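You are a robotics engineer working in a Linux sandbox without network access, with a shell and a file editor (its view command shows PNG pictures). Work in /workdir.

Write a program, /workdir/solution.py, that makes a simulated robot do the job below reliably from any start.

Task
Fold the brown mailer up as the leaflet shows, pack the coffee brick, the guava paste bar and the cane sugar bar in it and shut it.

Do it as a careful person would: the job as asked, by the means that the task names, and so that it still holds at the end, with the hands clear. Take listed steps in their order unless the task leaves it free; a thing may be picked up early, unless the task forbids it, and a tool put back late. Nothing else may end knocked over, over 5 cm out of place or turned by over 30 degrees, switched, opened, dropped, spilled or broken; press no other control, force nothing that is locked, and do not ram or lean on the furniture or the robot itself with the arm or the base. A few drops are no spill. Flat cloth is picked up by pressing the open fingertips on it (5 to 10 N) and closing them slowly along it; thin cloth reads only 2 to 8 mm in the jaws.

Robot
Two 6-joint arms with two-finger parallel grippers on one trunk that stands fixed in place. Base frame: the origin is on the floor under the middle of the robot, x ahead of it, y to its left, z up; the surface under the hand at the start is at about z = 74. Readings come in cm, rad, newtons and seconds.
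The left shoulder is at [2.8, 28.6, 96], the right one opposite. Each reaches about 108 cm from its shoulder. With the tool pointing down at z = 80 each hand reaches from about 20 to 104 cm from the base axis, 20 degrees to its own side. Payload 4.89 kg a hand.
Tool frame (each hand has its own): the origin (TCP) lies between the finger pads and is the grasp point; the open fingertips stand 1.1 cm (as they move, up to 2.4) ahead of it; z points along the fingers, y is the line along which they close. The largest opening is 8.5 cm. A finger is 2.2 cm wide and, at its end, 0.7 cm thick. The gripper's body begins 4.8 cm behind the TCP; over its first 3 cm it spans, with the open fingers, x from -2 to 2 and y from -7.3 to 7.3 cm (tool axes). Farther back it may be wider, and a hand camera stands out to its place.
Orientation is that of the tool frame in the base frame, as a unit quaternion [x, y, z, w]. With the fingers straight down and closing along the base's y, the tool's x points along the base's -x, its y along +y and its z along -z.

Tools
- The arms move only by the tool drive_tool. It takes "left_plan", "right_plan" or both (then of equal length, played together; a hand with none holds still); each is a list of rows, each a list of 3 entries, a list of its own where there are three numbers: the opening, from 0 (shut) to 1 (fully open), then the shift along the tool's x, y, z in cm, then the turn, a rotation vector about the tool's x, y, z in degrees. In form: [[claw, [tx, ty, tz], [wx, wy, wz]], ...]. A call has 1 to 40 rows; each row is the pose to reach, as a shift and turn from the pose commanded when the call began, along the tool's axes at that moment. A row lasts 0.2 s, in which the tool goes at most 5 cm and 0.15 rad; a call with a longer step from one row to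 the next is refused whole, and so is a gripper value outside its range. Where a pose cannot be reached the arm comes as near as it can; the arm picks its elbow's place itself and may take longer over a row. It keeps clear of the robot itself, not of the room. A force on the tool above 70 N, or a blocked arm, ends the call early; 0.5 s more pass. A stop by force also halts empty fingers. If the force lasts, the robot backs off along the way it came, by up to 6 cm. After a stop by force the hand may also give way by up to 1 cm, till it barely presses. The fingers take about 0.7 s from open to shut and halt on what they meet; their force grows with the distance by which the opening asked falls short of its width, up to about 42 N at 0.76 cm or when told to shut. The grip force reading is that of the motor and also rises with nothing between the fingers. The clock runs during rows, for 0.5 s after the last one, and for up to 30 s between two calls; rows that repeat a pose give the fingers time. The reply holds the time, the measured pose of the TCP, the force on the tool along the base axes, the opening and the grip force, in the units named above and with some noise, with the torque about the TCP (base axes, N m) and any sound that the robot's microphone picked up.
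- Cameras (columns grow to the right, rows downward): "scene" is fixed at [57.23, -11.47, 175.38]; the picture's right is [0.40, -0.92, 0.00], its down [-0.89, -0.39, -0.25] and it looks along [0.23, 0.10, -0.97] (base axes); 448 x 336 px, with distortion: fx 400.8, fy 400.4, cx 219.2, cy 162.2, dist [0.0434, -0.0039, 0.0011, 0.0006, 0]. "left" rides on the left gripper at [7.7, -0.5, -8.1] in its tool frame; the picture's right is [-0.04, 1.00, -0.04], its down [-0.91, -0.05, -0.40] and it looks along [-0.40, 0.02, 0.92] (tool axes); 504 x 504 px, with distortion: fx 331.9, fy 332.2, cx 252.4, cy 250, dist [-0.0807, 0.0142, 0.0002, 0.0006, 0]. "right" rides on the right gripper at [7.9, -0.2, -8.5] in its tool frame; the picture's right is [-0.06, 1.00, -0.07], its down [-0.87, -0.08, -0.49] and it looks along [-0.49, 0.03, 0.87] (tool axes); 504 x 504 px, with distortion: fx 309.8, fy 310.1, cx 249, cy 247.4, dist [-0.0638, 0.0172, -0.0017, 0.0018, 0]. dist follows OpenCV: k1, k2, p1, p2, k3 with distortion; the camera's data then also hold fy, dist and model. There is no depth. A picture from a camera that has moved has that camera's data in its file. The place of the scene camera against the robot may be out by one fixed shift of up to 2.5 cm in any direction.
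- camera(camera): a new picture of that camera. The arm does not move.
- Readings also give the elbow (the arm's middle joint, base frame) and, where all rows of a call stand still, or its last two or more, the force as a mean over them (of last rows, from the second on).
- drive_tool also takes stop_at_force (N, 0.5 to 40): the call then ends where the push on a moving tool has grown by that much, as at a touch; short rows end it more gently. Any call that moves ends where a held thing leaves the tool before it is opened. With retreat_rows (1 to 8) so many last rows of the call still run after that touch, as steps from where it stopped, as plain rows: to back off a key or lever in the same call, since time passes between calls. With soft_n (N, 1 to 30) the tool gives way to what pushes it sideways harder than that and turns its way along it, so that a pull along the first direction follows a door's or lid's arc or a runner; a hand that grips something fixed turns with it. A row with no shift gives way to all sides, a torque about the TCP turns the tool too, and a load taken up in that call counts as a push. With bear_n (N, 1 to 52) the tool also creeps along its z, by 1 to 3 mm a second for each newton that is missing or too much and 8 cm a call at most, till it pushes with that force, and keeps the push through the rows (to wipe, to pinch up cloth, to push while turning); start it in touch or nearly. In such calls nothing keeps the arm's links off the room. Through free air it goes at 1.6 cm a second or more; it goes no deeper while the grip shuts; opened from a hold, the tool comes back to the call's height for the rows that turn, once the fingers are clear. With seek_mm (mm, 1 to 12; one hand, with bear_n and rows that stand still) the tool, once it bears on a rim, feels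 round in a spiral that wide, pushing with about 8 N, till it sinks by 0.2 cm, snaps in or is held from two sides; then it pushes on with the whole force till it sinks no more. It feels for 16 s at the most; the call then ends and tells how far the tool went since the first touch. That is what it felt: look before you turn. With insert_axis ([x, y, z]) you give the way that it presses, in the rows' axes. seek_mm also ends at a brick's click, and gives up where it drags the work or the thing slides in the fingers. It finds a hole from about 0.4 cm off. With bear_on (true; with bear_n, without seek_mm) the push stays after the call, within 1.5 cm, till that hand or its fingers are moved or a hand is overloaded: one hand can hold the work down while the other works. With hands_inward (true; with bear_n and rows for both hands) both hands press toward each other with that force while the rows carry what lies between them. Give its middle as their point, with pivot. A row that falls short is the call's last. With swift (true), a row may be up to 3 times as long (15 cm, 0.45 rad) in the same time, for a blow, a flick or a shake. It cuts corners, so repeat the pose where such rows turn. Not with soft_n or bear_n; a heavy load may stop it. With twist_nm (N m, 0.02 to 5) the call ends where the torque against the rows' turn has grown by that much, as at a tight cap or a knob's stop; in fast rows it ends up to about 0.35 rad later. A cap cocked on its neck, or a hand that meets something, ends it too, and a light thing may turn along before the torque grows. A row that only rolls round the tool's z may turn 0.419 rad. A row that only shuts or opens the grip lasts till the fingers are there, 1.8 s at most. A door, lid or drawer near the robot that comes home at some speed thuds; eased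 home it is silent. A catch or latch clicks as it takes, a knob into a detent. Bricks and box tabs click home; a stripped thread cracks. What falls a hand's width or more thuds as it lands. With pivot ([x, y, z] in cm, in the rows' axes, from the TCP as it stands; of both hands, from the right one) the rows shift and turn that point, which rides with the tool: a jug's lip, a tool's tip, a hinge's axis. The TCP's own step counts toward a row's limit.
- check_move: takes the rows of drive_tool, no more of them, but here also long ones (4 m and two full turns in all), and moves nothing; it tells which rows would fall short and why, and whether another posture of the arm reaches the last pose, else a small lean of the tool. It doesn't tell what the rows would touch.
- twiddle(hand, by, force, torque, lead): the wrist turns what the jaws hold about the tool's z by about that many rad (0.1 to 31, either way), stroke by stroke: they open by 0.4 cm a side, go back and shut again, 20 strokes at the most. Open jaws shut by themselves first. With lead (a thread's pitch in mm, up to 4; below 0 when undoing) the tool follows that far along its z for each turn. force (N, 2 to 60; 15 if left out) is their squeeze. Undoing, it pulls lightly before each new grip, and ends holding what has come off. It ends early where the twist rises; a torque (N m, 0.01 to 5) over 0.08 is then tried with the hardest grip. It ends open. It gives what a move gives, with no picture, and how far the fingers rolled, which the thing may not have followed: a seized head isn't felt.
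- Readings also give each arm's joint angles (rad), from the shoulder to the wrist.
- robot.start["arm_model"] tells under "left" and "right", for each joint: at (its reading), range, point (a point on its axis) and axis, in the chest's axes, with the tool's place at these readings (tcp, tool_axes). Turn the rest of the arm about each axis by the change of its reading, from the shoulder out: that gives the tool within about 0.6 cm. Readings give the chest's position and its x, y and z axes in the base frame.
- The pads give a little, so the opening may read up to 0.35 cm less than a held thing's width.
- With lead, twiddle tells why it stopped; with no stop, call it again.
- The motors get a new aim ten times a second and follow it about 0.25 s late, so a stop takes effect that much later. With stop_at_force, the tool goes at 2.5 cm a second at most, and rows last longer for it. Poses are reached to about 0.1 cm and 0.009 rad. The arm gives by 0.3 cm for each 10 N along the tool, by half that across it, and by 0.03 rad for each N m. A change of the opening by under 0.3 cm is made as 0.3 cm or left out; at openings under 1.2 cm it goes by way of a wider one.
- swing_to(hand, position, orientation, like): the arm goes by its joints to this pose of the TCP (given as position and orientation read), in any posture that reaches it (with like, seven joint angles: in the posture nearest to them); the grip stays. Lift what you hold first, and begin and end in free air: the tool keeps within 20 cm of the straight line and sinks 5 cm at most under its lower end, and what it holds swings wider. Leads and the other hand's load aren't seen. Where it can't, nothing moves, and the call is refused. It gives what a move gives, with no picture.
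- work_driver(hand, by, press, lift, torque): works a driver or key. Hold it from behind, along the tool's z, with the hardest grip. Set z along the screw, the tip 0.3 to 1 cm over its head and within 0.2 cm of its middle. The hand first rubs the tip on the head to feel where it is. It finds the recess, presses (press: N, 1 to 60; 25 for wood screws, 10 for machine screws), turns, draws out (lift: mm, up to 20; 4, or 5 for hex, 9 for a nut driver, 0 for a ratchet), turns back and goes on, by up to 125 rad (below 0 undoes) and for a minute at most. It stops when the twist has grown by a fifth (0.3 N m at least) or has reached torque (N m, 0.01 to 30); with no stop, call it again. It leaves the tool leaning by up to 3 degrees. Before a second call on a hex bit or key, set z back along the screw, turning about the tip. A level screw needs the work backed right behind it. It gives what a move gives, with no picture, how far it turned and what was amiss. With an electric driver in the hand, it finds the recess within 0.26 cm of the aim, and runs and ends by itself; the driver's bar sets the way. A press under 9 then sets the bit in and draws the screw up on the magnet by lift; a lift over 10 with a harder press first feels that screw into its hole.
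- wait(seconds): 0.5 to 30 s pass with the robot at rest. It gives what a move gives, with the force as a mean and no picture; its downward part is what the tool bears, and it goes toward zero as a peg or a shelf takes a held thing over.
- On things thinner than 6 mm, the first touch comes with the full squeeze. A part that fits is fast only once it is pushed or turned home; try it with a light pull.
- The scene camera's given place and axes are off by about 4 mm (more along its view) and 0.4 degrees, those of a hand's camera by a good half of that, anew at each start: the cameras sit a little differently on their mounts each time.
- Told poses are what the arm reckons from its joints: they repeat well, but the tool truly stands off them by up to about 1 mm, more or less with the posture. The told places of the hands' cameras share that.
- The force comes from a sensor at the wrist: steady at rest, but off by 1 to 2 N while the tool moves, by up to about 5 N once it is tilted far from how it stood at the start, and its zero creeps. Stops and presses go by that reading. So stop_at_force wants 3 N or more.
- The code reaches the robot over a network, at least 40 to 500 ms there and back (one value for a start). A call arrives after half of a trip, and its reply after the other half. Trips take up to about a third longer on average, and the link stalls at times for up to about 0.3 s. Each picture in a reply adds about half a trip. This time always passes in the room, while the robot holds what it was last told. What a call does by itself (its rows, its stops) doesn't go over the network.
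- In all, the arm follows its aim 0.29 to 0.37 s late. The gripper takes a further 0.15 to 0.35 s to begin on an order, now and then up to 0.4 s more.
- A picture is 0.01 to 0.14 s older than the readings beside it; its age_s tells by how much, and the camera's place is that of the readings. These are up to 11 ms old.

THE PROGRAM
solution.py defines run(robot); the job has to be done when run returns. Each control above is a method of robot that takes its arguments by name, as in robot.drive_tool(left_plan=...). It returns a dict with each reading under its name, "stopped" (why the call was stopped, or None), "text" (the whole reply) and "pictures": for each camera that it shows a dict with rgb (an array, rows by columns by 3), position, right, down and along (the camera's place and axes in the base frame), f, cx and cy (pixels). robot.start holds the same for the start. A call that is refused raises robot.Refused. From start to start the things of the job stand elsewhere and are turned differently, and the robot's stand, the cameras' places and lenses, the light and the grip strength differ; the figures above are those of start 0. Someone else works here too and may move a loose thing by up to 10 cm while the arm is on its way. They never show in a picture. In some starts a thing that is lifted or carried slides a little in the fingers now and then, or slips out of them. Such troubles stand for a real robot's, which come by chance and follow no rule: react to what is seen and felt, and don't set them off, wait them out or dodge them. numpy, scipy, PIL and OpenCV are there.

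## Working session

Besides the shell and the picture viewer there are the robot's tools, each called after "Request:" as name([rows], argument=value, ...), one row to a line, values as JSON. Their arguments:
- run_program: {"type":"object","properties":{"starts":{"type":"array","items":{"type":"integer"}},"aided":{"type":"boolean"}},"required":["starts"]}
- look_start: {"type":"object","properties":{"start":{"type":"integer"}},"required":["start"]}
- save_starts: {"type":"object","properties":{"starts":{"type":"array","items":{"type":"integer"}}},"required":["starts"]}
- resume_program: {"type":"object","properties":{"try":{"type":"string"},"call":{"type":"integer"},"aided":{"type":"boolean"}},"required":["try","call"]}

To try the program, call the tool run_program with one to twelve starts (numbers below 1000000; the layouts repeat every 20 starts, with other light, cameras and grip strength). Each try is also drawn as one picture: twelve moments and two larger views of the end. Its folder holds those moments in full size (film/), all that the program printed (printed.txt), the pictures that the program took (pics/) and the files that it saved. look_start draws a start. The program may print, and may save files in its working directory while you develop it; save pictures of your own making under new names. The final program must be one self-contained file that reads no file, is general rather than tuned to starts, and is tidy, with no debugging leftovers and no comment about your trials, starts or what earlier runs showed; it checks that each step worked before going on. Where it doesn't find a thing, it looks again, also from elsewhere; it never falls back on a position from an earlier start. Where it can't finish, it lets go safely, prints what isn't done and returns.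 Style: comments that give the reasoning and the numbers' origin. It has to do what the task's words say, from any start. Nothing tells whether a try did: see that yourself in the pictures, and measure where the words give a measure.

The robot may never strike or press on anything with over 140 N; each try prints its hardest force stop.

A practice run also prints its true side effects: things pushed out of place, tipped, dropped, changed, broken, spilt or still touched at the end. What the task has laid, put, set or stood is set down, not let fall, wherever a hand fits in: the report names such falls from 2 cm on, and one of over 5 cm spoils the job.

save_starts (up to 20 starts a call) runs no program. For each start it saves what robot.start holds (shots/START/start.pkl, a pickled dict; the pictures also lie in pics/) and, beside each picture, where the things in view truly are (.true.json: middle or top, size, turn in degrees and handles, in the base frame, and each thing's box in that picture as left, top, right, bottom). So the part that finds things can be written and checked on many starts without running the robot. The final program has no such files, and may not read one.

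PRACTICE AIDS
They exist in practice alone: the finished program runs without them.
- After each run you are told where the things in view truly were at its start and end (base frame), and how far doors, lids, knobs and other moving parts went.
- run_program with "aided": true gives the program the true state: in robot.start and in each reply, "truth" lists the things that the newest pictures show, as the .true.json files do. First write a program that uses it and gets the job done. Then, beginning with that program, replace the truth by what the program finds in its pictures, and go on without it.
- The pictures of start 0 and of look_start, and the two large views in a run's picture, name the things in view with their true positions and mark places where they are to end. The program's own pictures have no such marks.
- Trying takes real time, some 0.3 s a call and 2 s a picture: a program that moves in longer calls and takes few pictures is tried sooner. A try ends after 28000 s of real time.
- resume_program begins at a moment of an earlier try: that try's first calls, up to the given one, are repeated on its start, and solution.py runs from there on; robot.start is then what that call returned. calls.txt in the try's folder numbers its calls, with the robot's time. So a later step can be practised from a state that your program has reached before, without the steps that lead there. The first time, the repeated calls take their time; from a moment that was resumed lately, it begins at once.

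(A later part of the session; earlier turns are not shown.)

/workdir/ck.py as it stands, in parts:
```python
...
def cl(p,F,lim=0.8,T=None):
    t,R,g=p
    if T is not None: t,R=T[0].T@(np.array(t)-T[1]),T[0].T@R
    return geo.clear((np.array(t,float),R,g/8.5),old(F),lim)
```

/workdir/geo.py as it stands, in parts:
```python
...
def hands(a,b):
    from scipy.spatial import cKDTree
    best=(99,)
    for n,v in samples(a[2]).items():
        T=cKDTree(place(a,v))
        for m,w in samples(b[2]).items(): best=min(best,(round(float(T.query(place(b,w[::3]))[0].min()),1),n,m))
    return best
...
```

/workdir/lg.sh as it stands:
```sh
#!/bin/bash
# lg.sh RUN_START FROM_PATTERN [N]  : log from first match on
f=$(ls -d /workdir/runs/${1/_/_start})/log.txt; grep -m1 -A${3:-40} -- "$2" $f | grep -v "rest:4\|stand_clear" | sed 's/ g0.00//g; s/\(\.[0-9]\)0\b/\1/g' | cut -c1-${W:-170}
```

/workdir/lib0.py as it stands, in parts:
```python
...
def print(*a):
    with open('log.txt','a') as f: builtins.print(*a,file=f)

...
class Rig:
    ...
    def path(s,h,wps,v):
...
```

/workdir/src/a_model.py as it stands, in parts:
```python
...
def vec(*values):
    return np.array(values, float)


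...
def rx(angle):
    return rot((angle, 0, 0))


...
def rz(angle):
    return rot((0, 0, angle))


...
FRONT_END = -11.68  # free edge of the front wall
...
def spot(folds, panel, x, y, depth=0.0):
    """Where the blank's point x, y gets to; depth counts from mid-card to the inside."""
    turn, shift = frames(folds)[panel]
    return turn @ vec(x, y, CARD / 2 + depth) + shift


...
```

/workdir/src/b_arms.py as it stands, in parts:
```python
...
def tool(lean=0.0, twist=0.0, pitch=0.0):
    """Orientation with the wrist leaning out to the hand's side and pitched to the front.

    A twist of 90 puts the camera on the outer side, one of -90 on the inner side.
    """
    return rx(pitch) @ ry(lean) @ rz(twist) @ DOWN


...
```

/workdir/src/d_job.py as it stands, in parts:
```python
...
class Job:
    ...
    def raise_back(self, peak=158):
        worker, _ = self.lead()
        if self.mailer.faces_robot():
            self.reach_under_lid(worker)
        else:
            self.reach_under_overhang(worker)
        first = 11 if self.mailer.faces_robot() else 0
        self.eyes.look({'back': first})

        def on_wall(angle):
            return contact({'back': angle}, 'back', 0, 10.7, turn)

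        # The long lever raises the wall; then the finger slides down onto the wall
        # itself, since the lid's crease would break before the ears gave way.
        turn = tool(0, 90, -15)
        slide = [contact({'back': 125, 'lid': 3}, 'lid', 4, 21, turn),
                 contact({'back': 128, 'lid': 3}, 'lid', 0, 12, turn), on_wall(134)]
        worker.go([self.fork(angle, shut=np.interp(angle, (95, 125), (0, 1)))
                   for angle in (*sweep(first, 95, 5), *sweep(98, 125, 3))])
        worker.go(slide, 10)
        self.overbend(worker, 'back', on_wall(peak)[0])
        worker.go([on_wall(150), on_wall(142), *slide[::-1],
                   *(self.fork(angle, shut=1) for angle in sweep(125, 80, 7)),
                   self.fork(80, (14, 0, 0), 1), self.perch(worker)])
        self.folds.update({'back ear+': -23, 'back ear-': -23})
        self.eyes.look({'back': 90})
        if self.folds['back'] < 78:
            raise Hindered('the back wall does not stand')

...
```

```bash
cd /workdir && cat dry.py ck.py dryall.sh; ls runs | tail -20; cat tab.py vis0.py mont.py
```

```text
"""offline kinematic dry run: python dry.py [layouts] ; env V=1 for card clearance"""
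import os; os.environ['OMP_NUM_THREADS']=os.environ['OPENBLAS_NUM_THREADS']='1'
import sys,os,pickle,numpy as np,cv2
from scipy.spatial.transform import Rotation
from tab import truth
import geo
G={}
exec(''.join(open('src/'+f).read() for f in('a_model.py','b_arms.py','d_job.py')),G)
Q0={h:np.array(geo.AM[h]['at']) for h in geo.HANDS}
def segd(a,b,c,d):
    t=np.linspace(0,1,7)[:,None]; P=a+(b-a)*t; v=d-c; u=np.clip((P-c)@v/(v@v+1e-9),0,1)[:,None]
    return np.linalg.norm(P-c-u*v,axis=1).min()
def caps(h,q,gap):
    p,R,ax,pt=geo.fk(h,q); z=R[:,2]; w=p-24.2*z; u=lambda v:v/np.linalg.norm(v)
    y=R[:,1]*(gap/2+1.2)
    return {'fore':(pt[3],pt[4],4.5),'w1':(pt[4]-2*u(pt[5]-pt[4]),pt[5],4.2),'w2':(pt[5]-2*u(w-pt[5]),w,4.2),'w3':(w-2*z,p-10*z,4.0),
      'cam':(p+R@[7.9,0,-9.5],p+R@[4,0,-12],2.2),'link':(p-4*z-y,p-4*z+y,1.6)}
def span(h,p,R):
    sg=1 if h=='left' else -1; w=p-24.2*R[:,2]-[6,42*sg,96]; a=np.arctan2(w[1],w[0])+sg*np.arcsin(13.4/np.hypot(*w[:2]))
    n=np.array([-np.sin(a),np.cos(a),0]); d=np.cross(R[:,2],n); d/=np.linalg.norm(d); v=w-10*d
    return np.linalg.norm(v-n*(v@n))
class Fake:
    class Refused(Exception): pass
    def __init__(s,i,z):
        s.start=pickle.load(open(f'shots/{i}/start.pkl','rb')); s.r=dict(s.start); s.z=z; s.t=0; s.calls=0
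        s.q={h:np.array(s.r[h+'_joint angles']) for h in geo.HANDS}; s.g={h:8.5 for h in geo.HANDS}; s.stat={}; s.held=.3
    def note(s,k,v,x=''):
        if v<s.stat.get(k,(1e9,))[0]: s.stat[k]=(v,x,sys._getframe().f_back.f_locals.get('line'))
    def wait(s,seconds): return s.r
    def drive_tool(s,**kw):
        P={h:kw[h+'_plan'] for h in geo.HANDS if h+'_plan' in kw}; s.calls+=1
        f=sys._getframe()
        while f.f_locals.get('self').__class__.__name__!='Job': f=f.f_back
        line='%s:%d'%(f.f_code.co_name,f.f_lineno-f.f_code.co_firstlineno)
        B={h:(np.array(s.r[h+'_position']),Rotation.from_quat(s.r[h+'_orientation']).as_matrix()) for h in P}; n=len(next(iter(P.values()))); s.t+=n*.2+.9
        for k in range(n):
            for h in P:
                c,t,w=P[h][k]; p=B[h][0]+B[h][1]@t; R=B[h][1]@Rotation.from_rotvec(w,degrees=True).as_matrix()
                s.note('step',5-np.linalg.norm(p-s.r[h+'_position']))
                s.r[h+'_position']=p; s.r[h+'_orientation']=Rotation.from_matrix(R).as_quat(); s.g[h]=c*8.5; s.r[h+'_finger_gap']=max(c*8.5,.9 if 'roll' in line else s.held)
                d=span(h,p,R); s.note('far',81.7-d,h[0])
                if d>81.3: continue
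                q,e,pt=geo.ik(h,p,R,s.q[h]); s.note('dq',25-np.degrees(abs(q-s.q[h]).max()),h); s.q[h]=q if e<8 else s.q[h]
                lo,hi=np.array(geo.AM[h]['range']).T; m=np.degrees(np.minimum(q-lo,hi-q)); m[2]=99
                s.note('reach',-e,h); s.note('joint',m.min(),h[0]+str(m.argmin())); s.note('table',min(pt[4,2],pt[5,2])-s.z-6,h)
                if os.environ.get('V'):
                    M=s.job.mailer; F={k.replace('front ','f').replace('back ','b').replace('+','R').replace('-','L'):v for k,v in M.folds.items()}
                    Rm=geo.rz(-M.yaw)@R; x=geo.clear((M.from_base(p)+Rm[:,2]*geo.ahead(c),Rm,c),F,0.4)
                    if x and (line,h) not in s.seen: s.seen.add((line,h)); print('      ',line,h[0],'%d/%d'%(k+1,n),x[:70])
            C=[caps(h,s.q[h],s.g[h]) for h in geo.HANDS]
            if np.linalg.norm(C[0]['w3'][0]-C[1]['w3'][0])<45:
                for a,A in C[0].items():
                    for b,Bq in C[1].items(): s.note('arms',segd(A[0],A[1],Bq[0],Bq[1])-A[2]-Bq[2],a+'/'+b)
        s.r['text']=''; s.r['stopped']=None; return dict(s.r)
class Gift: pass
class Eyes:
    def __init__(s,robot,arms,mailer): s.m=mailer; s.robot=robot; s.arms=arms
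    def find_blank(s): t=T['brown mailer']; s.m.origin=np.array(t['centre'])-[0,0,.15]; s.m.yaw=t['yaw']
    def view(s,n): pass
    def calibrate(s,v): pass
    def look(s,e={}): s.m.folds.update(e); s.arms.clicks+=1
    def find_gift(s,n): t=T[n]; return G['Gift'](n,(*t['centre'][:2],s.m.origin[2]),t['yaw'],t['size'])
    def check_gift(s,h,g): s.robot.held=g.width; return g
E=[0,'']; _e=G['Hand'].eased
def eased(s,t,R):
    Q=_e(s,t,R); a=np.degrees(np.arccos(min(1,Q[:,2]@R[:,2])))
    if a>E[0]:
        f=sys._getframe()
        while f.f_locals.get('self').__class__.__name__!='Job': f=f.f_back
        E[:]=a,'%s %s:%d'%(s.name,f.f_code.co_name,f.f_lineno-f.f_code.co_firstlineno)
    return Q
G['Hand'].eased=eased
G['Eyes']=Eyes; J=G['Job']; J.note_height=lambda *a:None; J.nestle=lambda s,h:h.shift([0,.7,-.3])
exec(open('dry_extra.py').read()) if os.path.exists('dry_extra.py') else 0
for i in [int(a) for a in sys.argv[1:]] or range(20):
    T=truth(i)
    for j in(i+20,i+40):
        if os.path.exists(f'shots/{j}'): T={**truth(j),**T}
    r=Fake(i,T['brown mailer']['centre'][2]); job=r.job=J(r); print('==',i,T['brown mailer']['centre'][:2],T['brown mailer']['yaw'])
    for st,*a in job.steps():
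        if isinstance(st,str): st,*a=a
        r.stat={}; r.held=.3; r.seen=set(); st(*a)
        lim=dict(far=.5,reach=-.1,joint=7,table=2,arms=2,dq=-10,step=0.05)
        bad=['%s %.1f %s %s'%(k,*v) for k,v in r.stat.items() if v[0]<lim[k]]
        if st.__name__=='turn_round': bad.append(str((job.mailer.origin.round(),job.mailer.yaw)))
        if E[0]>4: bad.append('ease %.0f %s'%tuple(E))
        E[0]=0
        if bad or os.environ.get('V'): print('  ',st.__name__,*[getattr(x,'name',x) for x in a],'|',' | '.join(bad))
    print('   t %.0f calls %d'%(r.t,r.calls))
"""static clearance helper in new-code terms: from ck import *; cl((tip,turn,gap),folds)"""
import numpy as np, geo
G={}
exec(''.join(open('/workdir/src/'+f).read() for f in('a_model.py','b_arms.py','d_job.py')),G); globals().update(G)
def old(F): return {k.replace('front ','f').replace('back ','b').replace('+','R').replace('-','L'):v for k,v in F.items()}
def cl(p,F,lim=0.8,T=None):
    t,R,g=p
    if T is not None: t,R=T[0].T@(np.array(t)-T[1]),T[0].T@R
    return geo.clear((np.array(t,float),R,g/8.5),old(F),lim)
#!/bin/bash
cd /workdir; python dry.py 0 1 2 3 4 5 6 7 8 9 > /tmp/a.txt 2>&1 & python dry.py 10 11 12 13 14 15 16 17 18 19 > /tmp/b.txt 2>&1; wait; cat /tmp/a.txt /tmp/b.txt | grep -v "^   t " | cut -c1-170
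035_start14
036_start14
037_start14
038_start14
039_start100
039_start103
039_start104
039_start106
039_start109
039_start111
039_start113
039_start119
040_start100
040_start104
040_start106
040_start107
040_start109
040_start111
040_start113
040_start119
import json,glob,numpy as np
def truth(i):
    T={}
    for c in ('scene','left','right'):
        for t in json.load(open(f'shots/{i}/pics/000_{c}.true.json'))['things']: T[t['name']]=t
    return T
if __name__=='__main__':
    names=set()
    for i in range(20):
        T=truth(i); names|=set(T)
        m=T['brown mailer']
        print(i,m['centre'],m['size'],m['yaw'],m['foot_top_z'],T['brown mailer inside']['size'],'|',*[ (T[n]['centre'][:2],T[n]['size'],T[n]['yaw']) if n in T else None for n in ('coffee brick','guava paste bar','cane sugar bar')])
    print(sorted(names))
    for i in (4,):
        for n,t in truth(i).items(): 
            t.pop('box',0); print(t)
import pickle,cv2,numpy as np
from tab import truth
def project(c,P):
    d=np.asarray(P,float)-c['position']; z=d@c['along']; x=d@c['right']/z; y=d@c['down']/z
    k1,k2,p1,p2,k3=c['dist']; r=x*x+y*y; s=1+k1*r+k2*r*r+k3*r**3
    return np.stack([c['cx']+c['f']*(x*s+2*p1*x*y+p2*(r+2*x*x)),c['cy']+c['fy']*(y*s+p1*(r+2*y*y)+2*p2*x*y)],-1)
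def start(i): return pickle.load(open(f'shots/{i}/start.pkl','rb'))
if __name__=='__main__':
    out=[]
    for i in range(20):
        c=start(i)['pictures']['scene']; z=truth(i)['brown mailer']['foot_top_z'][0]
        X,Y=np.meshgrid(np.arange(125,25,-1/3),np.arange(65,-65,-1/3),indexing='ij')
        uv=project(c,np.stack([X,Y,X*0+z],-1)).astype(np.float32)
        im=cv2.remap(c['rgb'],uv[...,0],uv[...,1],cv2.INTER_LINEAR)[...,::-1].copy()
        for x in (40,60,80,100): cv2.line(im,(0,(125-x)*3),(15,(125-x)*3),(255,255,255)); cv2.putText(im,str(x),(16,(125-x)*3),0,0.35,(255,255,255))
        cv2.putText(im,str(i),(350,25),0,0.8,(0,255,255),2)
        out.append(im)
    cv2.imwrite('v/a.png',np.vstack([np.hstack(out[r*5:r*5+5]) for r in range(4)]))
import json
def load(p):
    c=json.load(open(p.replace('.png','.json')))
    c={k:(np.array(v) if isinstance(v,list) else v) for k,v in c.items()}
    c['rgb']=cv2.imread(p)[...,::-1].copy(); return c
import sys,cv2,numpy as np
H=int(sys.argv[1]); ims=[cv2.imread(f) for f in sys.argv[2:]]
ims=[cv2.resize(i,(int(i.shape[1]*H/i.shape[0]),H),interpolation=cv2.INTER_AREA if H<i.shape[0] else cv2.INTER_CUBIC) for i in ims]
rows=[[]]
for i in ims:
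    if sum(j.shape[1] for j in rows[-1])+i.shape[1]>1600: rows.append([])
    rows[-1].append(i)
rows=[np.hstack(r) for r in rows]; W=max(r.shape[1] for r in rows)
cv2.imwrite('/workdir/v/a.png',np.vstack([np.pad(r,((0,0),(0,W-r.shape[1]),(0,0))) for r in rows]))
```

```bash
cd /workdir && ./lg.sh 040_113 "STEP.*crease_front" 110
```

```text
STEP 10 crease_front t=21
 L 13 crease_front:7 d 0.0 0.0 0.0 yaw 0.1 tilt 0
  14 hold_base:4 r -0.01 0.97 4.08 F0 0 1
  15 hold_base:5 r -0.01 1.01 1.55 F0 0 1
  16 hold_base:7 r 0.0 0.85 0.98 F3 8 38
height 0.01
  17 crease_front:10 l 0.03 -13.28 2.55 F0 0 0 g7.25
  18 crease_front:11 l 0.04 -13.26 0.35 F0 0 0 g7.25
  19 nestle:12 l 0.0 -13.27 0.15 F0 0 1 g7.25
  20 nestle:12 l 0.09 -13.28 0.01 F-1 0 1 g7.25
  21 nestle:12 l 0.06 -13.24 -0.01 F0 -2 4 g7.25
  22 nestle:12 l 0.04 -12.91 -0.02 F-1 -1 2 g7.25
  23 nestle:12 l 0.08 -12.74 -0.01 F0 -8 6 g7.28
  24 nestle:12 l 0.08 -12.75 -0.01 F1 -9 4 g7.28
  25 nestle:12 l 0.08 -12.75 -0.01 F2 -9 4 g7.28
  26 nestle:12 l 0.08 -12.74 -0.0 F-1 -12 3 g7.28
  27 crease_front:23 l 0.02 -8.38 4.6 F0 0 -2 g7.25 front=67
  28 crease_front:24 l 3.02 -12.0 10.03 F0 1 -1 g7.25 front=50
 L 31 crease_front:25 d 0.0 0.0 -0.0 yaw -0.1 tilt 0 front=50
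STEP 31 raise_back t=51
  32 reach_under_lid:4 l 3.43 -7.96 2.79 F0 1 1 g8.37
  33 reach_under_lid:6 l 3.49 -5.19 2.84 F1 1 1 g0.28 front=90
  34 pinch_card:1 l 3.5 -5.2 2.83 F2 2 2 g0.28
  35 leave_press:1 r -0.08 0.32 2.66 F-1 1 0
  36 leave_press:3 r 21.95 2.1 15.05 F-1 0 1
  37 reach_under_lid:11 l 3.5 -5.2 2.84 F0 0 4 g0.28
  38 reach_under_lid:14 l 4.64 -5.16 5.47 F-1 1 4 g0.28 r 11.54 21.21 9.86 F0 0 1 g8.51 outer-=3 top-=7 M -0.6 0.0 y0 t14
  39 reach_under_lid:15 r 3.57 24.2 5.87 F-1 -1 1 g8.51 inner-=4
  40 reach_under_lid:16 l 3.5 -5.16 2.88 F0 0 4 g0.31 front=92 back=5 lid=3 outer-=1 top-=1 inner-=1 M -0.1 0.0 y1 t2
  41 leave_sprung_front:2 l 15.98 -5.01 11.99 F-1 1 0 g8.51 back=2 M -0.5 1.1 y2 t3
  42 hold_flap:3 l 17.67 -0.05 4.05 F0 1 0 g7.64
  43 hold_flap:4 l 17.67 -0.06 1.03 F0 0 2 g7.64
  44 hold_flap:6 l 17.68 -0.01 0.58 F-4 -2 24 g7.95 back=5 M -0.5 1.1 y2 t1
 L 47 raise_back:7 d -0.5 1.1 0.3 yaw 2.2 tilt 1 back=5 lid=4
  48 raise_back:17 r 5.45 -2.45 13.06 F0 1 1 lid=7
  49 raise_back:19 r -0.06 1.77 4.39 F-1 2 2 front=50 back=130 lid=1
  50 overbend:14 r 0.0 1.55 3.93 F1 2 3 back=135
  51 overbend:14 r -0.03 1.34 3.7 F1 3 8 back=138 bear+=-3 bear-=-3
  52 overbend:14 r -0.03 1.14 3.43 F2 3 14 back=141 bear+=-7 bear-=-7
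  53 overbend:14 r -0.03 0.94 3.17 F3 6 18 back=144 bear+=-15 bear-=-15
  54 overbend:14 r -0.03 0.79 2.94 F6 7 23 back=147 bear+=-22 bear-=-22
  55 overbend:14 r -0.05 0.65 2.7 F4 11 29 back=150 bear+=-29 bear-=-29
  56 overbend:14 r -0.05 0.52 2.48 F5 13 32 back=153 bear+=-38 bear-=-38
  58 raise_back:21 r 22.0 2.03 15.07 F-1 0 1 back=100 bear+=-44 bear-=-44 M -0.0 -0.3 y-1 t0
 L 61 raise_back:25 d -0.0 -0.3 -0.0 yaw -1.1 tilt 0 front=44 back=100 bear+=-44 bear-=-44
STEP 61 turn_round t=132
  62 leave_press:1 l 17.21 -0.46 2.0 F-1 0 1 g7.64 !! LEFT
  63 leave_press:1 l 17.2 -0.45 3.92 F0 1 0 g7.64
  64 leave_press:3 l 17.18 -13.82 14.92 F0 2 0
 L 68 turn_round:7 d 0.0 0.0 -0.0 yaw 0.4 tilt 0
 G coffee brick [-30.35 -32.66   0.94] 5.0 [8.2, 5.1, 1.9]
 G guava paste bar [25.58 17.93  0.84] 117.0 [7.5, 4.3, 1.7]
 G cane sugar bar [25.15  7.05  0.84] -169.0 [6.8, 4.2, 1.7]
  72 grip_lid:2 r 0.19 1.76 25.3 F0 1 0 g8.51 front=44
  73 grip_lid:3 r 0.08 5.11 19.6 F0 0 0 g8.51
  74 pinch_card:1 r 0.02 5.09 19.57 F0 0 0 g0.28 back=90
  75 turn_round:20 r 0.05 5.09 24.02 F-1 1 -2 g0.28 back=83 M 0.0 -1.2 y-0 t4
  76 turn_round:23 r -3.45 3.59 24.09 F0 0 -1 g0.28 M 1.0 -0.9 y44 t4
  77 turn_round:26 r -3.44 3.62 19.59 F0 0 0 g0.28 back=90 M 0.1 -0.1 y44 t0
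  78 leave_lid:1 r -0.05 5.04 19.55 F0 0 0 g8.51
  79 leave_lid:2 r -0.04 5.05 26.59 F0 0 0 g8.51
  80 leave_lid:3 r 20.95 0.01 26.01 F0 0 0 g8.51
 L 84 turn_round:29 d -0.0 -0.1 -0.0 yaw 0.0 tilt 0
STEP 84 raise_front t=175
  86 hold_flap:3 r 17.49 -0.06 4.09 F0 0 1 g7.67
  87 hold_flap:4 r 17.54 -0.06 1.04 F0 0 0 g7.67
  88 hold_flap:6 r 17.51 0.04 0.57 F-3 -2 24 g7.95
 L 91 raise_front:22 d 0.0 0.0 -0.0 yaw 0.0 tilt 0 back=90
  92 raise_front:23 l 0.12 -15.15 3.37 F0 0 -2 g7.25
  93 raise_front:24 l 0.01 -2.32 4.28 F0 -3 1 g7.25 front=131 M 0.0 0.4 y-1 t0
  94 overbend:14 l -0.01 -2.03 3.94 F0 -2 4 g7.28 front=136
  95 overbend:14 l -0.04 -1.78 3.67 F1 -4 8 g7.36 front=139 fear+=-4 fear-=-4
  96 overbend:14 l -0.1 -1.56 3.4 F1 -8 13 g7.45 front=142 fear+=-9 fear-=-9
  97 overbend:14 l -0.1 -1.38 3.13 F1 -9 17 g7.48 front=146 fear+=-17 fear-=-17
  98 overbend:14 l -0.11 -1.21 2.93 F1 -12 19 g7.56 front=148 fear+=-24 fear-=-24
  100 raise_front:26 l 0.04 -2.42 4.22 F0 -1 0 g7.25 front=131 fear+=-32 fear-=-32 !! LEFT
  101 raise_front:26 l 21.9 2.01 14.95 F-1 1 0 front=94
  102 leave_press:1 r 17.61 -0.07 2.0 F0 0 0 g8.51 !! LEFT
  103 leave_press:1 r 17.56 0.06 3.88 F0 1 0 g7.73
  104 leave_press:3 r 22.03 2.1 14.93 F0 0 0
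 L 108 raise_front:30 d 0.0 0.4 -0.0 yaw -0.6 tilt 0 fear-=-32
STEP 108 fold_ear right back t=234
 L 111 hold_front:8 d 0.0 0.0 -0.0 yaw 0.0 tilt 0
  112 hold_front:11 l 4.57 -5.54 8.1 F-1 0 0 g4.2
  113 hold_front:13 l 3.53 -5.15 3.01 F0 0 0 g4.2
  114 pinch_card:1 l 3.61 -5.19 3.06 F0 0 0 g0.28 front=90
  115 hold_front:16 l 3.6 -5.17 3.06 F0 -1 6 g0.28
  116 fold_ear:13 r 13.9 10.18 3.87 F1 1 0
  117 fold_ear:14 (l 4.28 -5.21 2.71 F20 -6 5 g0.64 r 6.34 3.34 1.88 F24 3 10 front=92 back=93 bear+=96 M -2.4 0.3 y11 t0
  118 fold_ear:15 (l 3.58 -5.15 2.71 F-1 0 3 g0.28 r 22.08 1.95 15.01 F1 1 0 front=90 back=90 bear+=52 M -0.8 -0.0 y1 t0
 L 121 fold_ear:16 d -0.8 -0.0 -0.0 yaw 0.1 tilt 0 front=90 back=90 lid=-0 fear+=-32 bear+=52
FAIL a back ear did not stay in
 L 124 ? d 0.0 0.0 -0.0 yaw 0.0 tilt 0
```

```bash
cd /workdir && ls runs/040_start113 runs/040_start113/film runs/040_start113/pics | head -90; cat geo.py
```

```text
runs/040_start113:
calls.txt
film
film.png
log.txt
looks.txt
pics
printed.txt
solution.py

runs/040_start113/film:
00_0s.png
01_17s.png
02_33s.png
03_58s.png
04_83s.png
05_103s.png
06_132s.png
07_147s.png
08_175s.png
09_218s.png
10_235s.png
11_260s.png

runs/040_start113/pics:
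000_left.json
000_left.png
000_right.json
000_right.png
000_scene.json
000_scene.png
002_scene.json
002_scene.png
005_left.json
005_left.png
006_right.json
006_right.png
009_left.json
009_left.png
010_right.json
010_right.png
011_scene.json
011_scene.png
013_scene.json
013_scene.png
014_left.json
014_left.png
015_right.json
015_right.png
035_scene.json
035_scene.png
036_left.json
036_left.png
037_right.json
037_right.png
056_scene.json
056_scene.png
057_left.json
057_left.png
058_right.json
058_right.png
075_scene.json
075_scene.png
076_left.json
076_left.png
077_right.json
077_right.png
083_scene.json
083_scene.png
084_left.json
084_left.png
085_right.json
085_right.png
086_scene.json
086_scene.png
087_scene.json
087_scene.png
088_scene.json
088_scene.png
101_scene.json
101_scene.png
102_left.json
102_left.png
103_right.json
103_right.png
109_scene.json
109_scene.png
110_left.json
110_left.png
111_right.json
import numpy as np, cv2, pickle
exec(open('/workdir/lib0.py').read()); exec(open('/workdir/model0.py').read())
from builtins import print
from scipy.spatial import ConvexHull
def parts(claw):
    d=4.27*(1-claw); dz=ahead(claw)-1.1; P={}
    def circ(y,z,r): return [(y+r*np.cos(a),z+r*np.sin(a)) for a in np.arange(8)*np.pi/4]
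    th=np.arctan2(3.7,4.4)-np.arctan2(3.7-d,4.4+dz)
    e=(3.06+3.15*np.cos(th)+.41*np.sin(th),-8.35+3.15*np.sin(th)-.41*np.cos(th))
    S={'pad':(1.1,[(y-d,z+dz) for y in(4.27,5.0) for z in(-2.65,1.1)]),
       'fol':(1.35,[(5.0-d,-0.6+dz)]+circ(6.82-d,-4+dz,.55)+circ(5.02-d,-3.35+dz,.55)),
       'spr':(1.95,circ(1.32,-7.75,.6)+circ(5.02-d,-3.35+dz,.6)),
       'cou':(1.2,circ(*e,.7)+circ(6.82-d,-4+dz,.55)),'drv':(1.2,circ(*e,.7)+circ(3.06,-8.35,.7))}
    for s in(1,-1):
        for n,(w,q) in S.items(): P[n+'+-'[s<0]]=np.array([(x,s*y,z) for y,z in q for x in(-w,w)])
    cyl=lambda r,a,b:np.array([(x,y,z) for x,y in circ(0,0,r) for z in(a,b)])
    P['body']=np.vstack([cyl(3.9,-14.2,-9),[(x,y,-6.5) for x in(-3,3) for y in(-3,3)]])
    P['cam']=np.array([A(7.9,0,-8.3)+ry(-26)@A(x,y,z) for x in(-2.2,2.2) for y in(-2.2,2.2) for z in(-2.6,0)])
    P['brk']=np.array([(x,y,z+k) for x,z in((3,-13.5),(8.5,-11)) for y in(-.8,.8) for k in(-.4,.4)])
    P['wr3']=cyl(4.2,-19,-14.2); P['wr2']=cyl(5,-30,-19)
    return P
_c={}
def samples(claw):
    k=round(claw,2)
    if k not in _c:
        o={}
        for n,v in parts(k).items():
            pts=[]
            for t in ConvexHull(v).simplices:
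                a,b,c=v[t]; m=int(max(np.linalg.norm(b-a),np.linalg.norm(c-a),np.linalg.norm(c-b))/(0.35 if n[:3] in('pad','fol') else 0.7))+1
                pts+=[a+(b-a)*i/m+(c-a)*j/m for i in range(m+1) for j in range(m+1-i)]
            pts=np.array(pts); _,i=np.unique(np.round(pts/0.25),axis=0,return_index=True); o[n]=np.vstack([pts[i],v])
        _c[k]=o
    return _c[k]
def place(pose,v):
    t,R,c=pose; return (np.asarray(t,float)-R[:,2]*ahead(c))+v@R.T
def clear(pose,ang,lim=0.6):
    F=frames(ang); out={}
    for gn,v in samples(pose[2]).items():
        W=place(pose,v); out[(gn,'table')]=W[:,2].min()
        for n,(R,t) in F.items():
            L=(W-t)@R; poly=np.array(PANELS[n][3],float); e=np.roll(poly,-1,0)-poly; nr=np.c_[e[:,1],-e[:,0]]; nr/=np.linalg.norm(nr,axis=1)[:,None]
            d=(L[:,:2]@nr.T-(poly*nr).sum(1)).max(1); h=abs(L[:,2]-.15)-.15
            D=np.hypot(np.maximum(d,0),np.maximum(h,0)).min()
            ins=d<0
            if D<0.2 and ins.any():
                z=L[ins,2]-.15; pen=min(z.max()+.15,.15-z.min())
                if pen>0: D=-min(pen,-d[h<0.2].min() if (h<0.2).any() else pen)
            out[(gn,n)]=D
    return ' '.join('%s/%s:%.2f'%(*k,v) for k,v in sorted(out.items(),key=lambda x:x[1]) if v<lim)
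def hands(a,b):
    from scipy.spatial import cKDTree
    best=(99,)
    for n,v in samples(a[2]).items():
        T=cKDTree(place(a,v))
        for m,w in samples(b[2]).items(): best=min(best,(round(float(T.query(place(b,w[::3]))[0].min()),1),n,m))
    return best
def draw(scenes,fn='/workdir/v/a.png',S=9,W=420,H=340):
    rows=[]
    for V in (np.array([[1,0,0],[0,0,-1],[0,1,0.]]),np.array([[0,1,0],[0,0,-1],[-1,0,0.]]),np.array([[1,0,0],[0,-1,0],[0,0,-1.]])):
        row=[]
        for ang,poses in scenes:
            im=np.full((H,W,3),255,np.uint8); O=[]
            for n,(R,t) in frames(ang).items(): O.append((np.array([R@A(x,y,z)+t for x,y in PANELS[n][3] for z in(0,.3)]),(120,170,210)))
            for k,p in enumerate(poses):
                for n,v in parts(p[2]).items(): O.append((place(p,v),[(200,160,120),(140,200,140)][k]))
            for v,c in sorted(O,key=lambda o:-(o[0]@V[2]).mean()):
                h=cv2.convexHull((v@V[:2].T*S+(W/2,H-20 if V[1,2] else H/2)).astype(np.int32)); o=im.copy(); cv2.fillPoly(o,[h],c); im=cv2.addWeighted(im,.4,o,.6,0); cv2.polylines(im,[h],True,(40,40,40))
            row.append(im)
        rows.append(np.hstack(row))
    cv2.imwrite(fn,np.vstack(rows))
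AM=pickle.load(open('/workdir/shots/0/start.pkl','rb'))['arm_model']
def fk(h,q):
    m=AM[h]; R=np.eye(3); t=A(0,0,96); ax=[];pt=[]
    for i in range(7):
        a=np.array(m['axis'][i]); p=np.array(m['point'][i]); ax.append(R@a); pt.append(R@p+t)
        Ri=cv2.Rodrigues(a*(q[i]-m['at'][i]))[0]; t=R@(p-Ri@p)+t; R=R@Ri
    return R@m['tcp']+t,R@np.array(m['tool_axes']).T,np.array(ax),np.array(pt)
def ik(h,p,R,q):
    q=np.array(q,float); lo,hi=np.array(AM[h]['range']).T
    for _ in range(60):
        p0,R0,ax,pt=fk(h,q); e=np.r_[(p-p0)/30,cv2.Rodrigues(R@R0.T)[0].ravel()]
        if np.linalg.norm(e)<1e-3: break
        J=np.c_[np.cross(ax,p0-pt)/30,ax].T; d=J.T@np.linalg.solve(J@J.T+1e-3*np.eye(6),e)
        q=np.clip(q+d*min(1,.25/abs(d).max()),lo,hi)
    return q,np.linalg.norm(e)*30,pt
def reach(h,pose,o,yaw):
    M=rz(yaw); t,R,c=pose; R=M@R; p=A(*o)+M@np.asarray(t,float)-R[:,2]*ahead(c)
    q,e,pt=ik(h,p,R,AM[h]['at']); return np.round(np.degrees(q[[0,1,3,4,5,6]])),round(e,1),pt[4].round(0)
```

View /workdir/runs/040_start113/film.png

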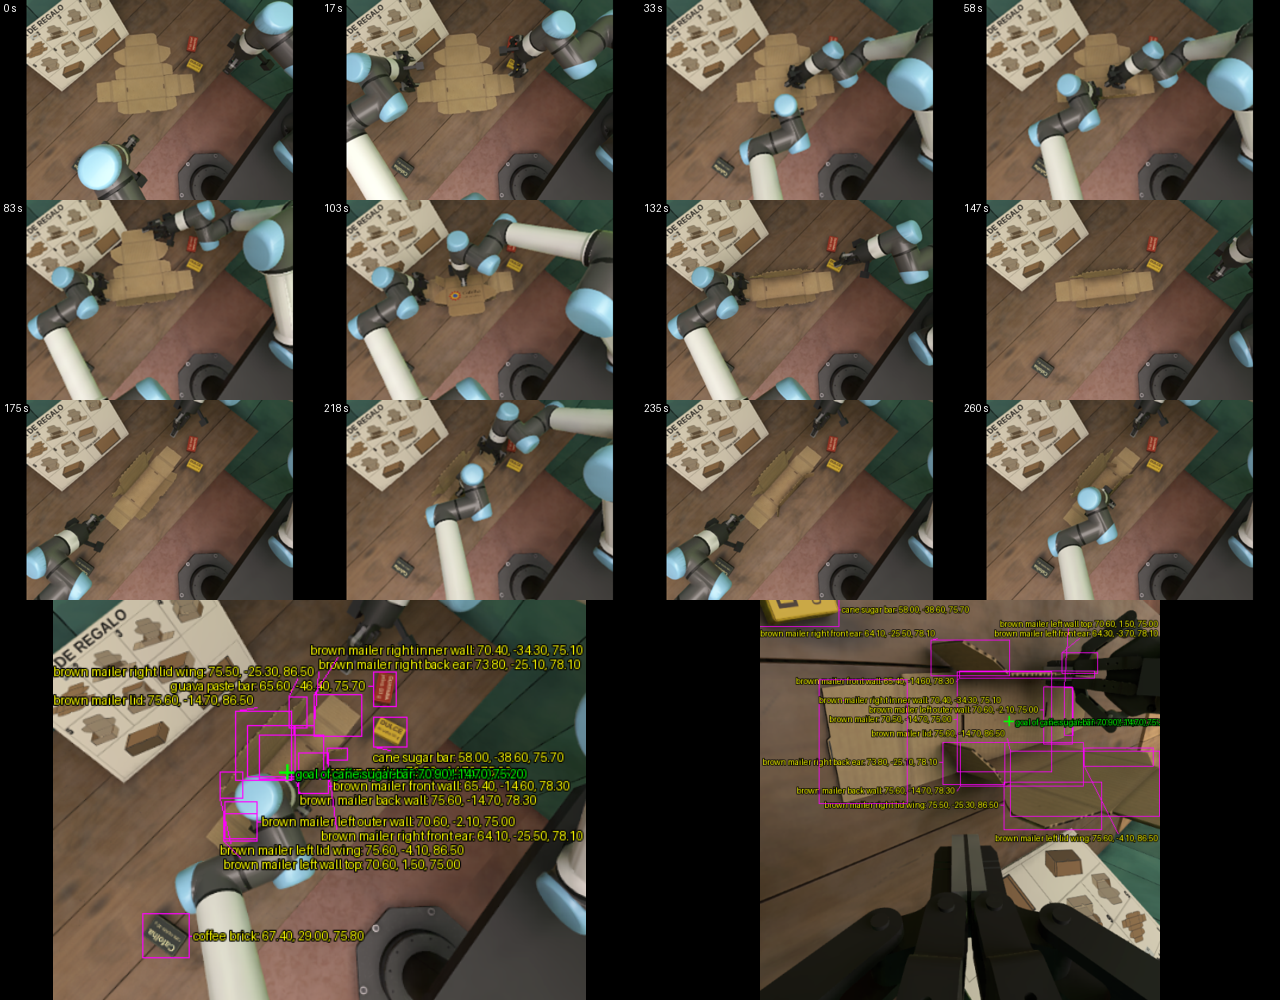

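```bash
cd /workdir && for s in 104 106 119; do echo == $s; ./lg.sh 040_$s "STEP.*raise_back" 32; done
```

```text
== 104
STEP 32 raise_back t=51
  33 reach_under_lid:4 l 3.45 -8.01 2.76 F0 0 0 g8.51
  34 reach_under_lid:6 l 3.48 -5.22 2.78 F-1 1 0 g0.34 front=88
  35 pinch_card:1 l 3.48 -5.24 2.78 F-1 2 0 g0.34
  36 leave_press:1 r -0.07 0.35 3.01 F0 -1 -1
  37 leave_press:3 (l 3.49 -5.24 2.78 F1 -1 3 g0.3 r 21.94 2.1 15.06 F0 -1 -1
  38 reach_under_lid:11 l 3.49 -5.24 2.78 F0 0 2 g0.3
  39 reach_under_lid:14 l 4.57 -5.2 5.34 F0 0 0 g0.3 r 11.47 21.3 9.87 F0 -1 -2 g8.47 front=83 back=2 M -0.8 -0.1 y0 t9
  40 reach_under_lid:15 r 3.49 24.26 5.87 F0 -1 -1 g8.47
  41 reach_under_lid:16 l 3.51 -5.17 2.76 F1 0 1 g0.27 front=89
  42 leave_sprung_front:2 l 15.98 -4.94 11.98 F0 0 -1 g8.51 front=50 back=0 M 0.1 1.3 y-2 t0
  43 hold_flap:3 l 17.65 0.02 3.96 F0 0 0 g7.71
  44 hold_flap:4 l 17.64 0.02 1.02 F0 0 0 g7.71
  45 hold_flap:6 l 17.58 0.27 0.44 F-1 2 25 g8.13
 L 48 raise_back:7 d 0.1 1.3 -0.0 yaw -2.3 tilt 0 back=0
  49 raise_back:17 r 5.44 -2.42 13.08 F1 0 0
  50 raise_back:19 r -0.02 1.67 4.26 F1 0 0
  51 overbend:14 r -0.02 1.49 3.8 F1 0 0
  52 overbend:14 r -0.01 1.16 3.28 F1 0 0
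  53 overbend:14 r 0.01 0.99 2.74 F0 0 0
  54 overbend:14 r 0.01 0.75 2.27 F0 0 0
  56 raise_back:21 r 21.93 2.12 15.04 F0 0 -2
 L 59 raise_back:25 d 0.0 -0.1 -0.0 yaw 0.0 tilt 0 back=0
FAIL the back wall does not stand
 L 62 ? d 0.0 0.0 -0.0 yaw 0.0 tilt 0
== 106
STEP 30 raise_back t=45
  31 reach_under_lid:4 r 3.42 -7.95 2.78 F1 0 1 g8.51
  32 reach_under_lid:6 r 3.47 -5.24 2.81 F0 2 0 g0.29 front=89
  33 pinch_card:1 r 3.46 -5.24 2.81 F0 1 2 g0.29
  34 leave_press:1 l -0.02 0.32 2.54 F0 0 0
  35 leave_press:3 l 21.97 1.9 15.04 F0 0 -1
  36 reach_under_lid:11 r 3.46 -5.28 2.81 F0 -1 4 g0.29
  37 reach_under_lid:14 l 11.56 21.12 9.9 F0 -1 -2 g8.51 r 4.64 -5.26 5.28 F-1 0 3 g0.32 outer+=3 top+=7 M 0.7 -0.1 y1 t13
  38 reach_under_lid:15 l 3.59 24.14 5.96 F0 -1 -2 g8.51 inner+=4
  39 reach_under_lid:16 r 3.57 -5.26 2.76 F3 -2 5 g0.32 front=92 back=5 lid=3 outer+=1 top+=1 inner+=1 M 0.2 -0.0 y-0 t2
  40 leave_sprung_front:2 r 15.96 -4.97 11.98 F0 0 0 g8.51 back=2 M 0.6 0.9 y-2 t3
  41 hold_flap:3 r 17.58 -0.04 3.92 F1 0 1 g7.65
  42 hold_flap:4 r 17.58 -0.01 1.01 F1 -1 2 g7.65
  43 hold_flap:6 r 17.57 0.07 0.54 F-3 -2 24 g7.87 back=-0 lid=0 M 0.6 0.9 y-2 t0
 L 46 raise_back:7 d 0.6 0.9 -0.0 yaw -2.5 tilt 0 back=-0
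  47 raise_back:17 l 5.41 -2.48 13.14 F0 -1 0 front=50
  48 raise_back:19 l -0.02 1.66 4.33 F0 1 1
  49 overbend:14 l -0.04 1.42 3.81 F0 1 1
  50 overbend:14 l 0.01 1.21 3.3 F0 1 1
  51 overbend:14 l -0.02 0.97 2.84 F0 1 1
  52 overbend:14 l -0.03 0.7 2.34 F0 1 1
  54 raise_back:21 l 21.98 1.96 15.02 F0 0 -1
 L 57 raise_back:25 d 0.0 0.0 -0.0 yaw 0.0 tilt 0 back=-0
FAIL the back wall does not stand
 L 60 ? d 0.0 0.0 -0.0 yaw 0.0 tilt 0
== 119
STEP 30 raise_back t=51
  31 reach_under_lid:4 l 3.51 -7.99 2.81 F0 -1 1 g8.4
  32 reach_under_lid:6 l 3.49 -5.25 2.88 F-3 -1 1 g0.27 front=89
  33 pinch_card:1 l 3.48 -5.26 2.88 F-3 -2 1 g0.27
  34 leave_press:1 r 0.01 0.25 2.11 F-1 -1 0
  35 leave_press:3 (l 3.56 -5.22 2.89 F0 -2 3 g0.32 r 22.04 2.08 14.94 F-1 -1 0
  36 reach_under_lid:11 l 3.54 -11.7 2.83 F0 1 3 g0.27 M -0.0 -6.4 y-0 t0
  37 reach_under_lid:14 l 4.61 -5.28 5.33 F0 -1 2 g0.32 r 11.54 21.16 9.83 F0 -2 0 g8.53 outer-=3 top-=6 M -0.5 -0.1 y-0 t14
  38 reach_under_lid:15 r 3.52 24.24 5.83 F0 -1 0 g8.53 inner-=4
  39 reach_under_lid:16 l 3.52 -5.28 2.85 F1 -2 3 g0.32 back=5 lid=3 outer-=1 top-=1 inner-=1 M -0.0 0.1 y1 t2
  40 leave_sprung_front:2 l 15.98 -4.95 11.96 F-1 -1 0 g8.53 back=2 M -0.5 1.3 y1 t4
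  41 hold_flap:3 l 17.59 0.04 3.97 F-1 -1 0 g7.64
  42 hold_flap:4 l 17.57 0.01 0.93 F-1 -1 2 g7.64
  43 hold_flap:6 l 17.53 0.14 0.36 F-6 -1 23 g8.23
 L 46 raise_back:7 d -0.5 1.2 1.0 yaw 1.1 tilt 5 back=2
  47 raise_back:17 r 4.43 -0.27 15.54 F0 -1 1 g2.56 back=76 lid=50 tuck=-5 M -0.1 -1.8 y-6 t0 !! LEFT
  48 raise_back:17 r 5.5 -2.41 13.13 F-1 -1 2 back=78 lid=61
  49 raise_back:19 r 0.07 1.85 4.83 F1 1 12 back=65 lid=135 tuck=-14 fear-=6
  50 overbend:14 r 0.03 1.62 4.63 F0 2 16 wing+=-2
  51 overbend:14 r -0.01 1.38 4.38 F0 2 21 lid=137 tuck=-20 wing+=-5 wing-=-5
  52 overbend:14 r -0.04 1.18 4.15 F0 1 25 front=33 tuck=-24 wing+=-8 wing-=-8
  53 overbend:14 r -0.08 0.79 3.87 F0 1 29 back=69 lid=140 tuck=-31 wing+=-11 fear-=9 wing-=-11
  54 overbend:14 r -0.15 0.25 3.53 F1 -4 32 back=76 tuck=-47 wing+=-13 wing-=-13
  55 overbend:14 r -0.24 -0.3 3.04 F0 -4 32
  56 overbend:14 r -0.29 -0.85 2.64 F-1 -4 33 wing+=-15 wing-=-15
  57 overbend:14 r -0.3 -1.28 2.32 F-2 -4 34
  59 raise_back:21 r -0.02 1.5 4.25 F0 -2 3 front=38 back=50 tuck=-26 fear-=1 !! LEFT
  60 raise_back:21 r 22.04 1.99 14.93 F0 -1 0 wing+=-6 wing-=-6
 L 63 raise_back:25 d 0.1 -0.2 -0.2 yaw -0.7 tilt 0 front=38 wing+=-6 wing-=-6
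STEP 63 raise_front t=142
  64 leave_press:1 l 17.21 -0.97 1.44 F0 -1 0 g7.56 !! LEFT
  65 leave_press:1 l 17.22 -0.8 3.5 F-1 -1 0 g7.56
  66 leave_press:3 l 22.03 -0.17 15.01 F-1 -2 1
```

```bash
cd /workdir && ./lg.sh 040_111 "STEP.*crease_front" 22; ./lg.sh 040_104 "STEP.*crease_front" 20 | tail -12;  ./lg.sh 040_100 "STEP.*raise_back" 44 | grep -v overbend
```

```text
STEP 10 crease_front t=22
 L 13 crease_front:7 d 0.0 0.0 0.0 yaw 0.0 tilt 0
  14 hold_base:4 r 0.01 0.95 4.0 F-1 1 4
  15 hold_base:5 r 0.01 0.98 1.53 F-2 1 4
  16 hold_base:7 r -0.0 0.87 1.03 F-2 8 39
height 0.06
  17 crease_front:10 l -0.11 -13.32 2.55 F0 1 0 g7.28
  18 crease_front:11 l -0.03 -13.31 0.34 F0 0 0 g7.28
  19 nestle:12 l -0.07 -13.27 0.11 F0 1 0 g7.28
  20 nestle:12 l -0.06 -13.29 -0.01 F0 1 2 g7.28
  21 nestle:12 l -0.05 -12.95 0.0 F0 -2 2 g7.28
  22 nestle:12 l -0.07 -12.8 -0.01 F0 -9 3 g7.28
  23 nestle:12 l -0.07 -12.8 -0.01 F-1 -9 4 g7.28
  24 nestle:12 l -0.08 -12.79 -0.01 F0 -13 4 g7.28
  25 crease_front:23 l -0.07 -8.42 4.44 F0 5 1 g7.15 front=3
  26 crease_front:24 l 2.98 -12.02 10.04 F0 4 1 g7.15
 L 29 crease_front:25 d 0.0 0.0 -0.1 yaw 0.4 tilt 0 front=3
FAIL the front wall did not come up
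 L 32 ? d 0.0 0.0 -0.1 yaw 0.0 tilt 0
  20 nestle:12 l 0.03 -13.33 -0.03 F0 0 0 g7.26
  21 nestle:12 l -0.02 -13.31 -0.21 F0 0 0 g7.26
  22 nestle:12 l -0.0 -13.36 -0.26 F0 0 0 g7.26
  23 nestle:12 l 0.01 -12.94 -0.35 F0 0 0 g7.26
  24 nestle:12 l 0.03 -12.7 -0.3 F1 -4 1 g7.26
  25 nestle:12 l 0.03 -12.69 -0.29 F0 -7 1 g7.26
  26 nestle:12 l 0.02 -12.69 -0.29 F3 -9 1 g7.26
  27 nestle:12 l 0.02 -12.69 -0.29 F1 -11 1 g7.26
  28 crease_front:23 l 0.03 -8.34 4.25 F0 -2 -1 g7.26 front=65
  29 crease_front:24 l 3.05 -12.01 9.95 F0 0 -1 g7.26 front=50
 L 32 crease_front:25 d 0.0 0.0 -0.0 yaw -0.2 tilt 0 front=50
STEP 32 raise_back t=51
STEP 10 raise_back t=19
  11 hold_flap:3 r 17.61 -0.03 4.01 F1 0 0 g7.72
  12 hold_flap:4 r 17.6 -0.03 0.99 F1 0 0 g7.72
  13 hold_flap:6 r 17.59 -0.13 0.59 F-1 3 25 g7.92
height 0.05
  14 reach_under_overhang:8 l 3.33 30.39 7.16 F4 1 -2 g8.51
  15 reach_under_overhang:9 l 3.32 24.36 0.25 F3 1 -2 g8.51
 L 18 raise_back:7 d -0.1 0.0 -0.0 yaw -0.2 tilt 0 back=0
  19 raise_back:17 l 5.46 -2.41 13.15 F1 1 0 back=119 lid=8 M 0.1 -0.3 y-1 t0
  20 raise_back:19 l 0.03 1.67 4.37 F1 0 2 back=131 lid=1
  29 raise_back:21 l 22.0 2.05 14.97 F3 0 -2 back=100
 L 32 raise_back:25 d 0.1 -0.3 -0.0 yaw -1.0 tilt 0 back=100 bear+=-44 bear-=-44
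STEP 32 turn_round t=86
  33 leave_press:1 r 17.59 -0.04 2.02 F0 0 0 g7.68 !! LEFT
  34 leave_press:1 r 17.53 -0.18 3.86 F0 0 0 g7.72
  35 leave_press:3 r 21.91 2.69 14.99 F1 0 0
 L 39 turn_round:7 d 0.0 0.0 -0.0 yaw 0.1 tilt 0
 G coffee brick [-30.24 -23.66   1.  ] 153.0 [8.2, 5.1, 2.0]
 G guava paste bar [23.17 10.2   0.8 ] 163.0 [7.5, 4.3, 1.8]
 G cane sugar bar [-32.95  -9.56   0.8 ] 148.0 [6.6, 4.0, 1.7]
  43 grip_lid:2 l 0.06 1.8 25.2 F-1 0 0 g8.51
  44 grip_lid:3 l 0.09 5.1 19.52 F0 -1 0 g8.51
  45 pinch_card:1 l 0.1 5.17 19.55 F0 -1 0 g0.29 back=89
  46 turn_round:20 l 0.09 5.17 24.04 F0 -1 -1 g0.29 back=82 M -0.0 -1.3 y0 t4
  47 turn_round:23 l -3.45 5.75 24.03 F0 -1 0 g0.29 M 1.0 1.1 y44 t4
  48 turn_round:23 l -5.0 3.05 24.07 F0 -1 0 g0.29 M 1.4 2.8 y89 t4
  49 turn_round:23 l -3.59 -1.47 24.03 F0 0 0 g0.29 M 1.2 2.9 y133 t4
  50 turn_round:23 l -0.13 -5.14 24.04 F0 0 0 g0.29 M 0.2 1.2 y178 t5
  51 turn_round:26 l -0.09 -5.06 19.59 F0 -1 0 g0.29 back=89 M 0.2 0.2 y178 t0
  52 leave_lid:1 l 0.05 5.15 19.61 F0 0 0 g8.51
  53 leave_lid:2 l 0.09 5.11 26.59 F0 1 0 g8.51
  54 leave_lid:3 l 21.07 0.01 26.04 F0 0 0 g8.51
 L 58 turn_round:29 d -0.2 -0.2 -0.0 yaw 0.0 tilt 0
STEP 58 raise_front t=136
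  60 grip_lid:2 l 0.13 5.87 25.56 F0 1 0 g8.51
```

```bash
cd /workdir && cat > /tmp/h.py <<'E'
import sys; sys.path.insert(0,'/workdir')
from ck import *
import itertools,re
def edge(angle):
    roll = min(1.5 * angle, 35)
    depth = np.interp(angle, (10, 65, 100), (0, 0.6, 1.4))
    point = spot({'front': angle}, 'front', 0, FRONT_END + depth, 0.1)
    corner = tool(pitch=roll) @ vec(0.7, 0, 0.4) + rx(roll - 14) @ vec(0, -0.4, 0)
    return point + corner, tool(pitch=roll),7.2
def worst(s):
    v=[(float(x.split(':')[1]),x) for x in s.split() if not re.match(r'(pad|fol)./(base|table)',x)]
    return min(v) if v else (3,'')
for x,y,a,lean,tw in [(2,0,0,40,0),(2,1,0,38,10),(2,1,5,38,20),(2,0,0,38,30),(2,-1,0,50,-90),(2,-1.5,0,55,-90),(2,-1.5,0,50,-70),(2,-1.5,0,50,-110),(2,-1,0,40,60),(2,-1.5,0,35,90),(2,-2.5,0,55,-90),(1,-2,0,55,-90),(0,1,20,45,-90)]:
    p=(vec(x,y,0.97),rz(a)@tool(lean,tw),0)
    print((x,y,a,lean,tw),worst(cl(p,{'back':92,'back ear+':-25},3))[1],'|',min(worst(cl(p,{'front':f},3)) for f in (70,85,100))[1],'|',min(geo.hands((p[0],p[1],0),(*edge(f)[:2],7.2/8.5)) for f in (0,25,60,100)))
E
python /tmp/h.py
```

```text
(2, 0, 0, 40, 0) wr3/wingR:0.31 | body/fearR:0.82 | (0.2, 'cam', 'cou-')
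(2, 1, 0, 38, 10) wr3/wingR:-0.64 | cam/fearR:0.82 | (1.0, 'cam', 'cou-')
(2, 1, 5, 38, 20) body/wingR:-0.98 | cam/fearR:0.32 | (3.0, 'fol+', 'pad-')
(2, 0, 0, 38, 30) wr3/wingR:0.47 | cam/fearR:0.07 | (1.6, 'fol+', 'pad-')
(2, -1, 0, 50, -90) cou+/lid:-0.51 | cou-/front:-1.72 | (0.6, 'fol-', 'pad-')
(2, -1.5, 0, 55, -90) cou+/wingR:0.01 | cou-/front:-2.10 | (0.7, 'fol-', 'pad-')
(2, -1.5, 0, 50, -70) cou+/lid:-0.04 | cou-/front:-2.11 | (0.9, 'spr-', 'pad-')
(2, -1.5, 0, 50, -110) cam/lid:0.11 | cou-/front:-1.35 | (0.1, 'cou-', 'cou-')
(2, -1, 0, 40, 60) drv-/bearR:-0.12 | cou+/front:-1.63 | (0.1, 'cou+', 'fol-')
(2, -1.5, 0, 35, 90) cou-/lid:-0.06 | cou+/front:-1.22 | (0.0, 'cou+', 'fol-')
(2, -2.5, 0, 55, -90) cou+/wingR:1.01 | body/fearR:-2.14 | (0.3, 'fol-', 'pad-')
(1, -2, 0, 55, -90) cou+/lid:0.51 | cou-/front:-1.71 | (0.1, 'cou-', 'pad-')
(0, 1, 20, 45, -90) body/lid:-3.43 | cou-/front:1.23 | (2.7, 'cou-', 'pad-')
```

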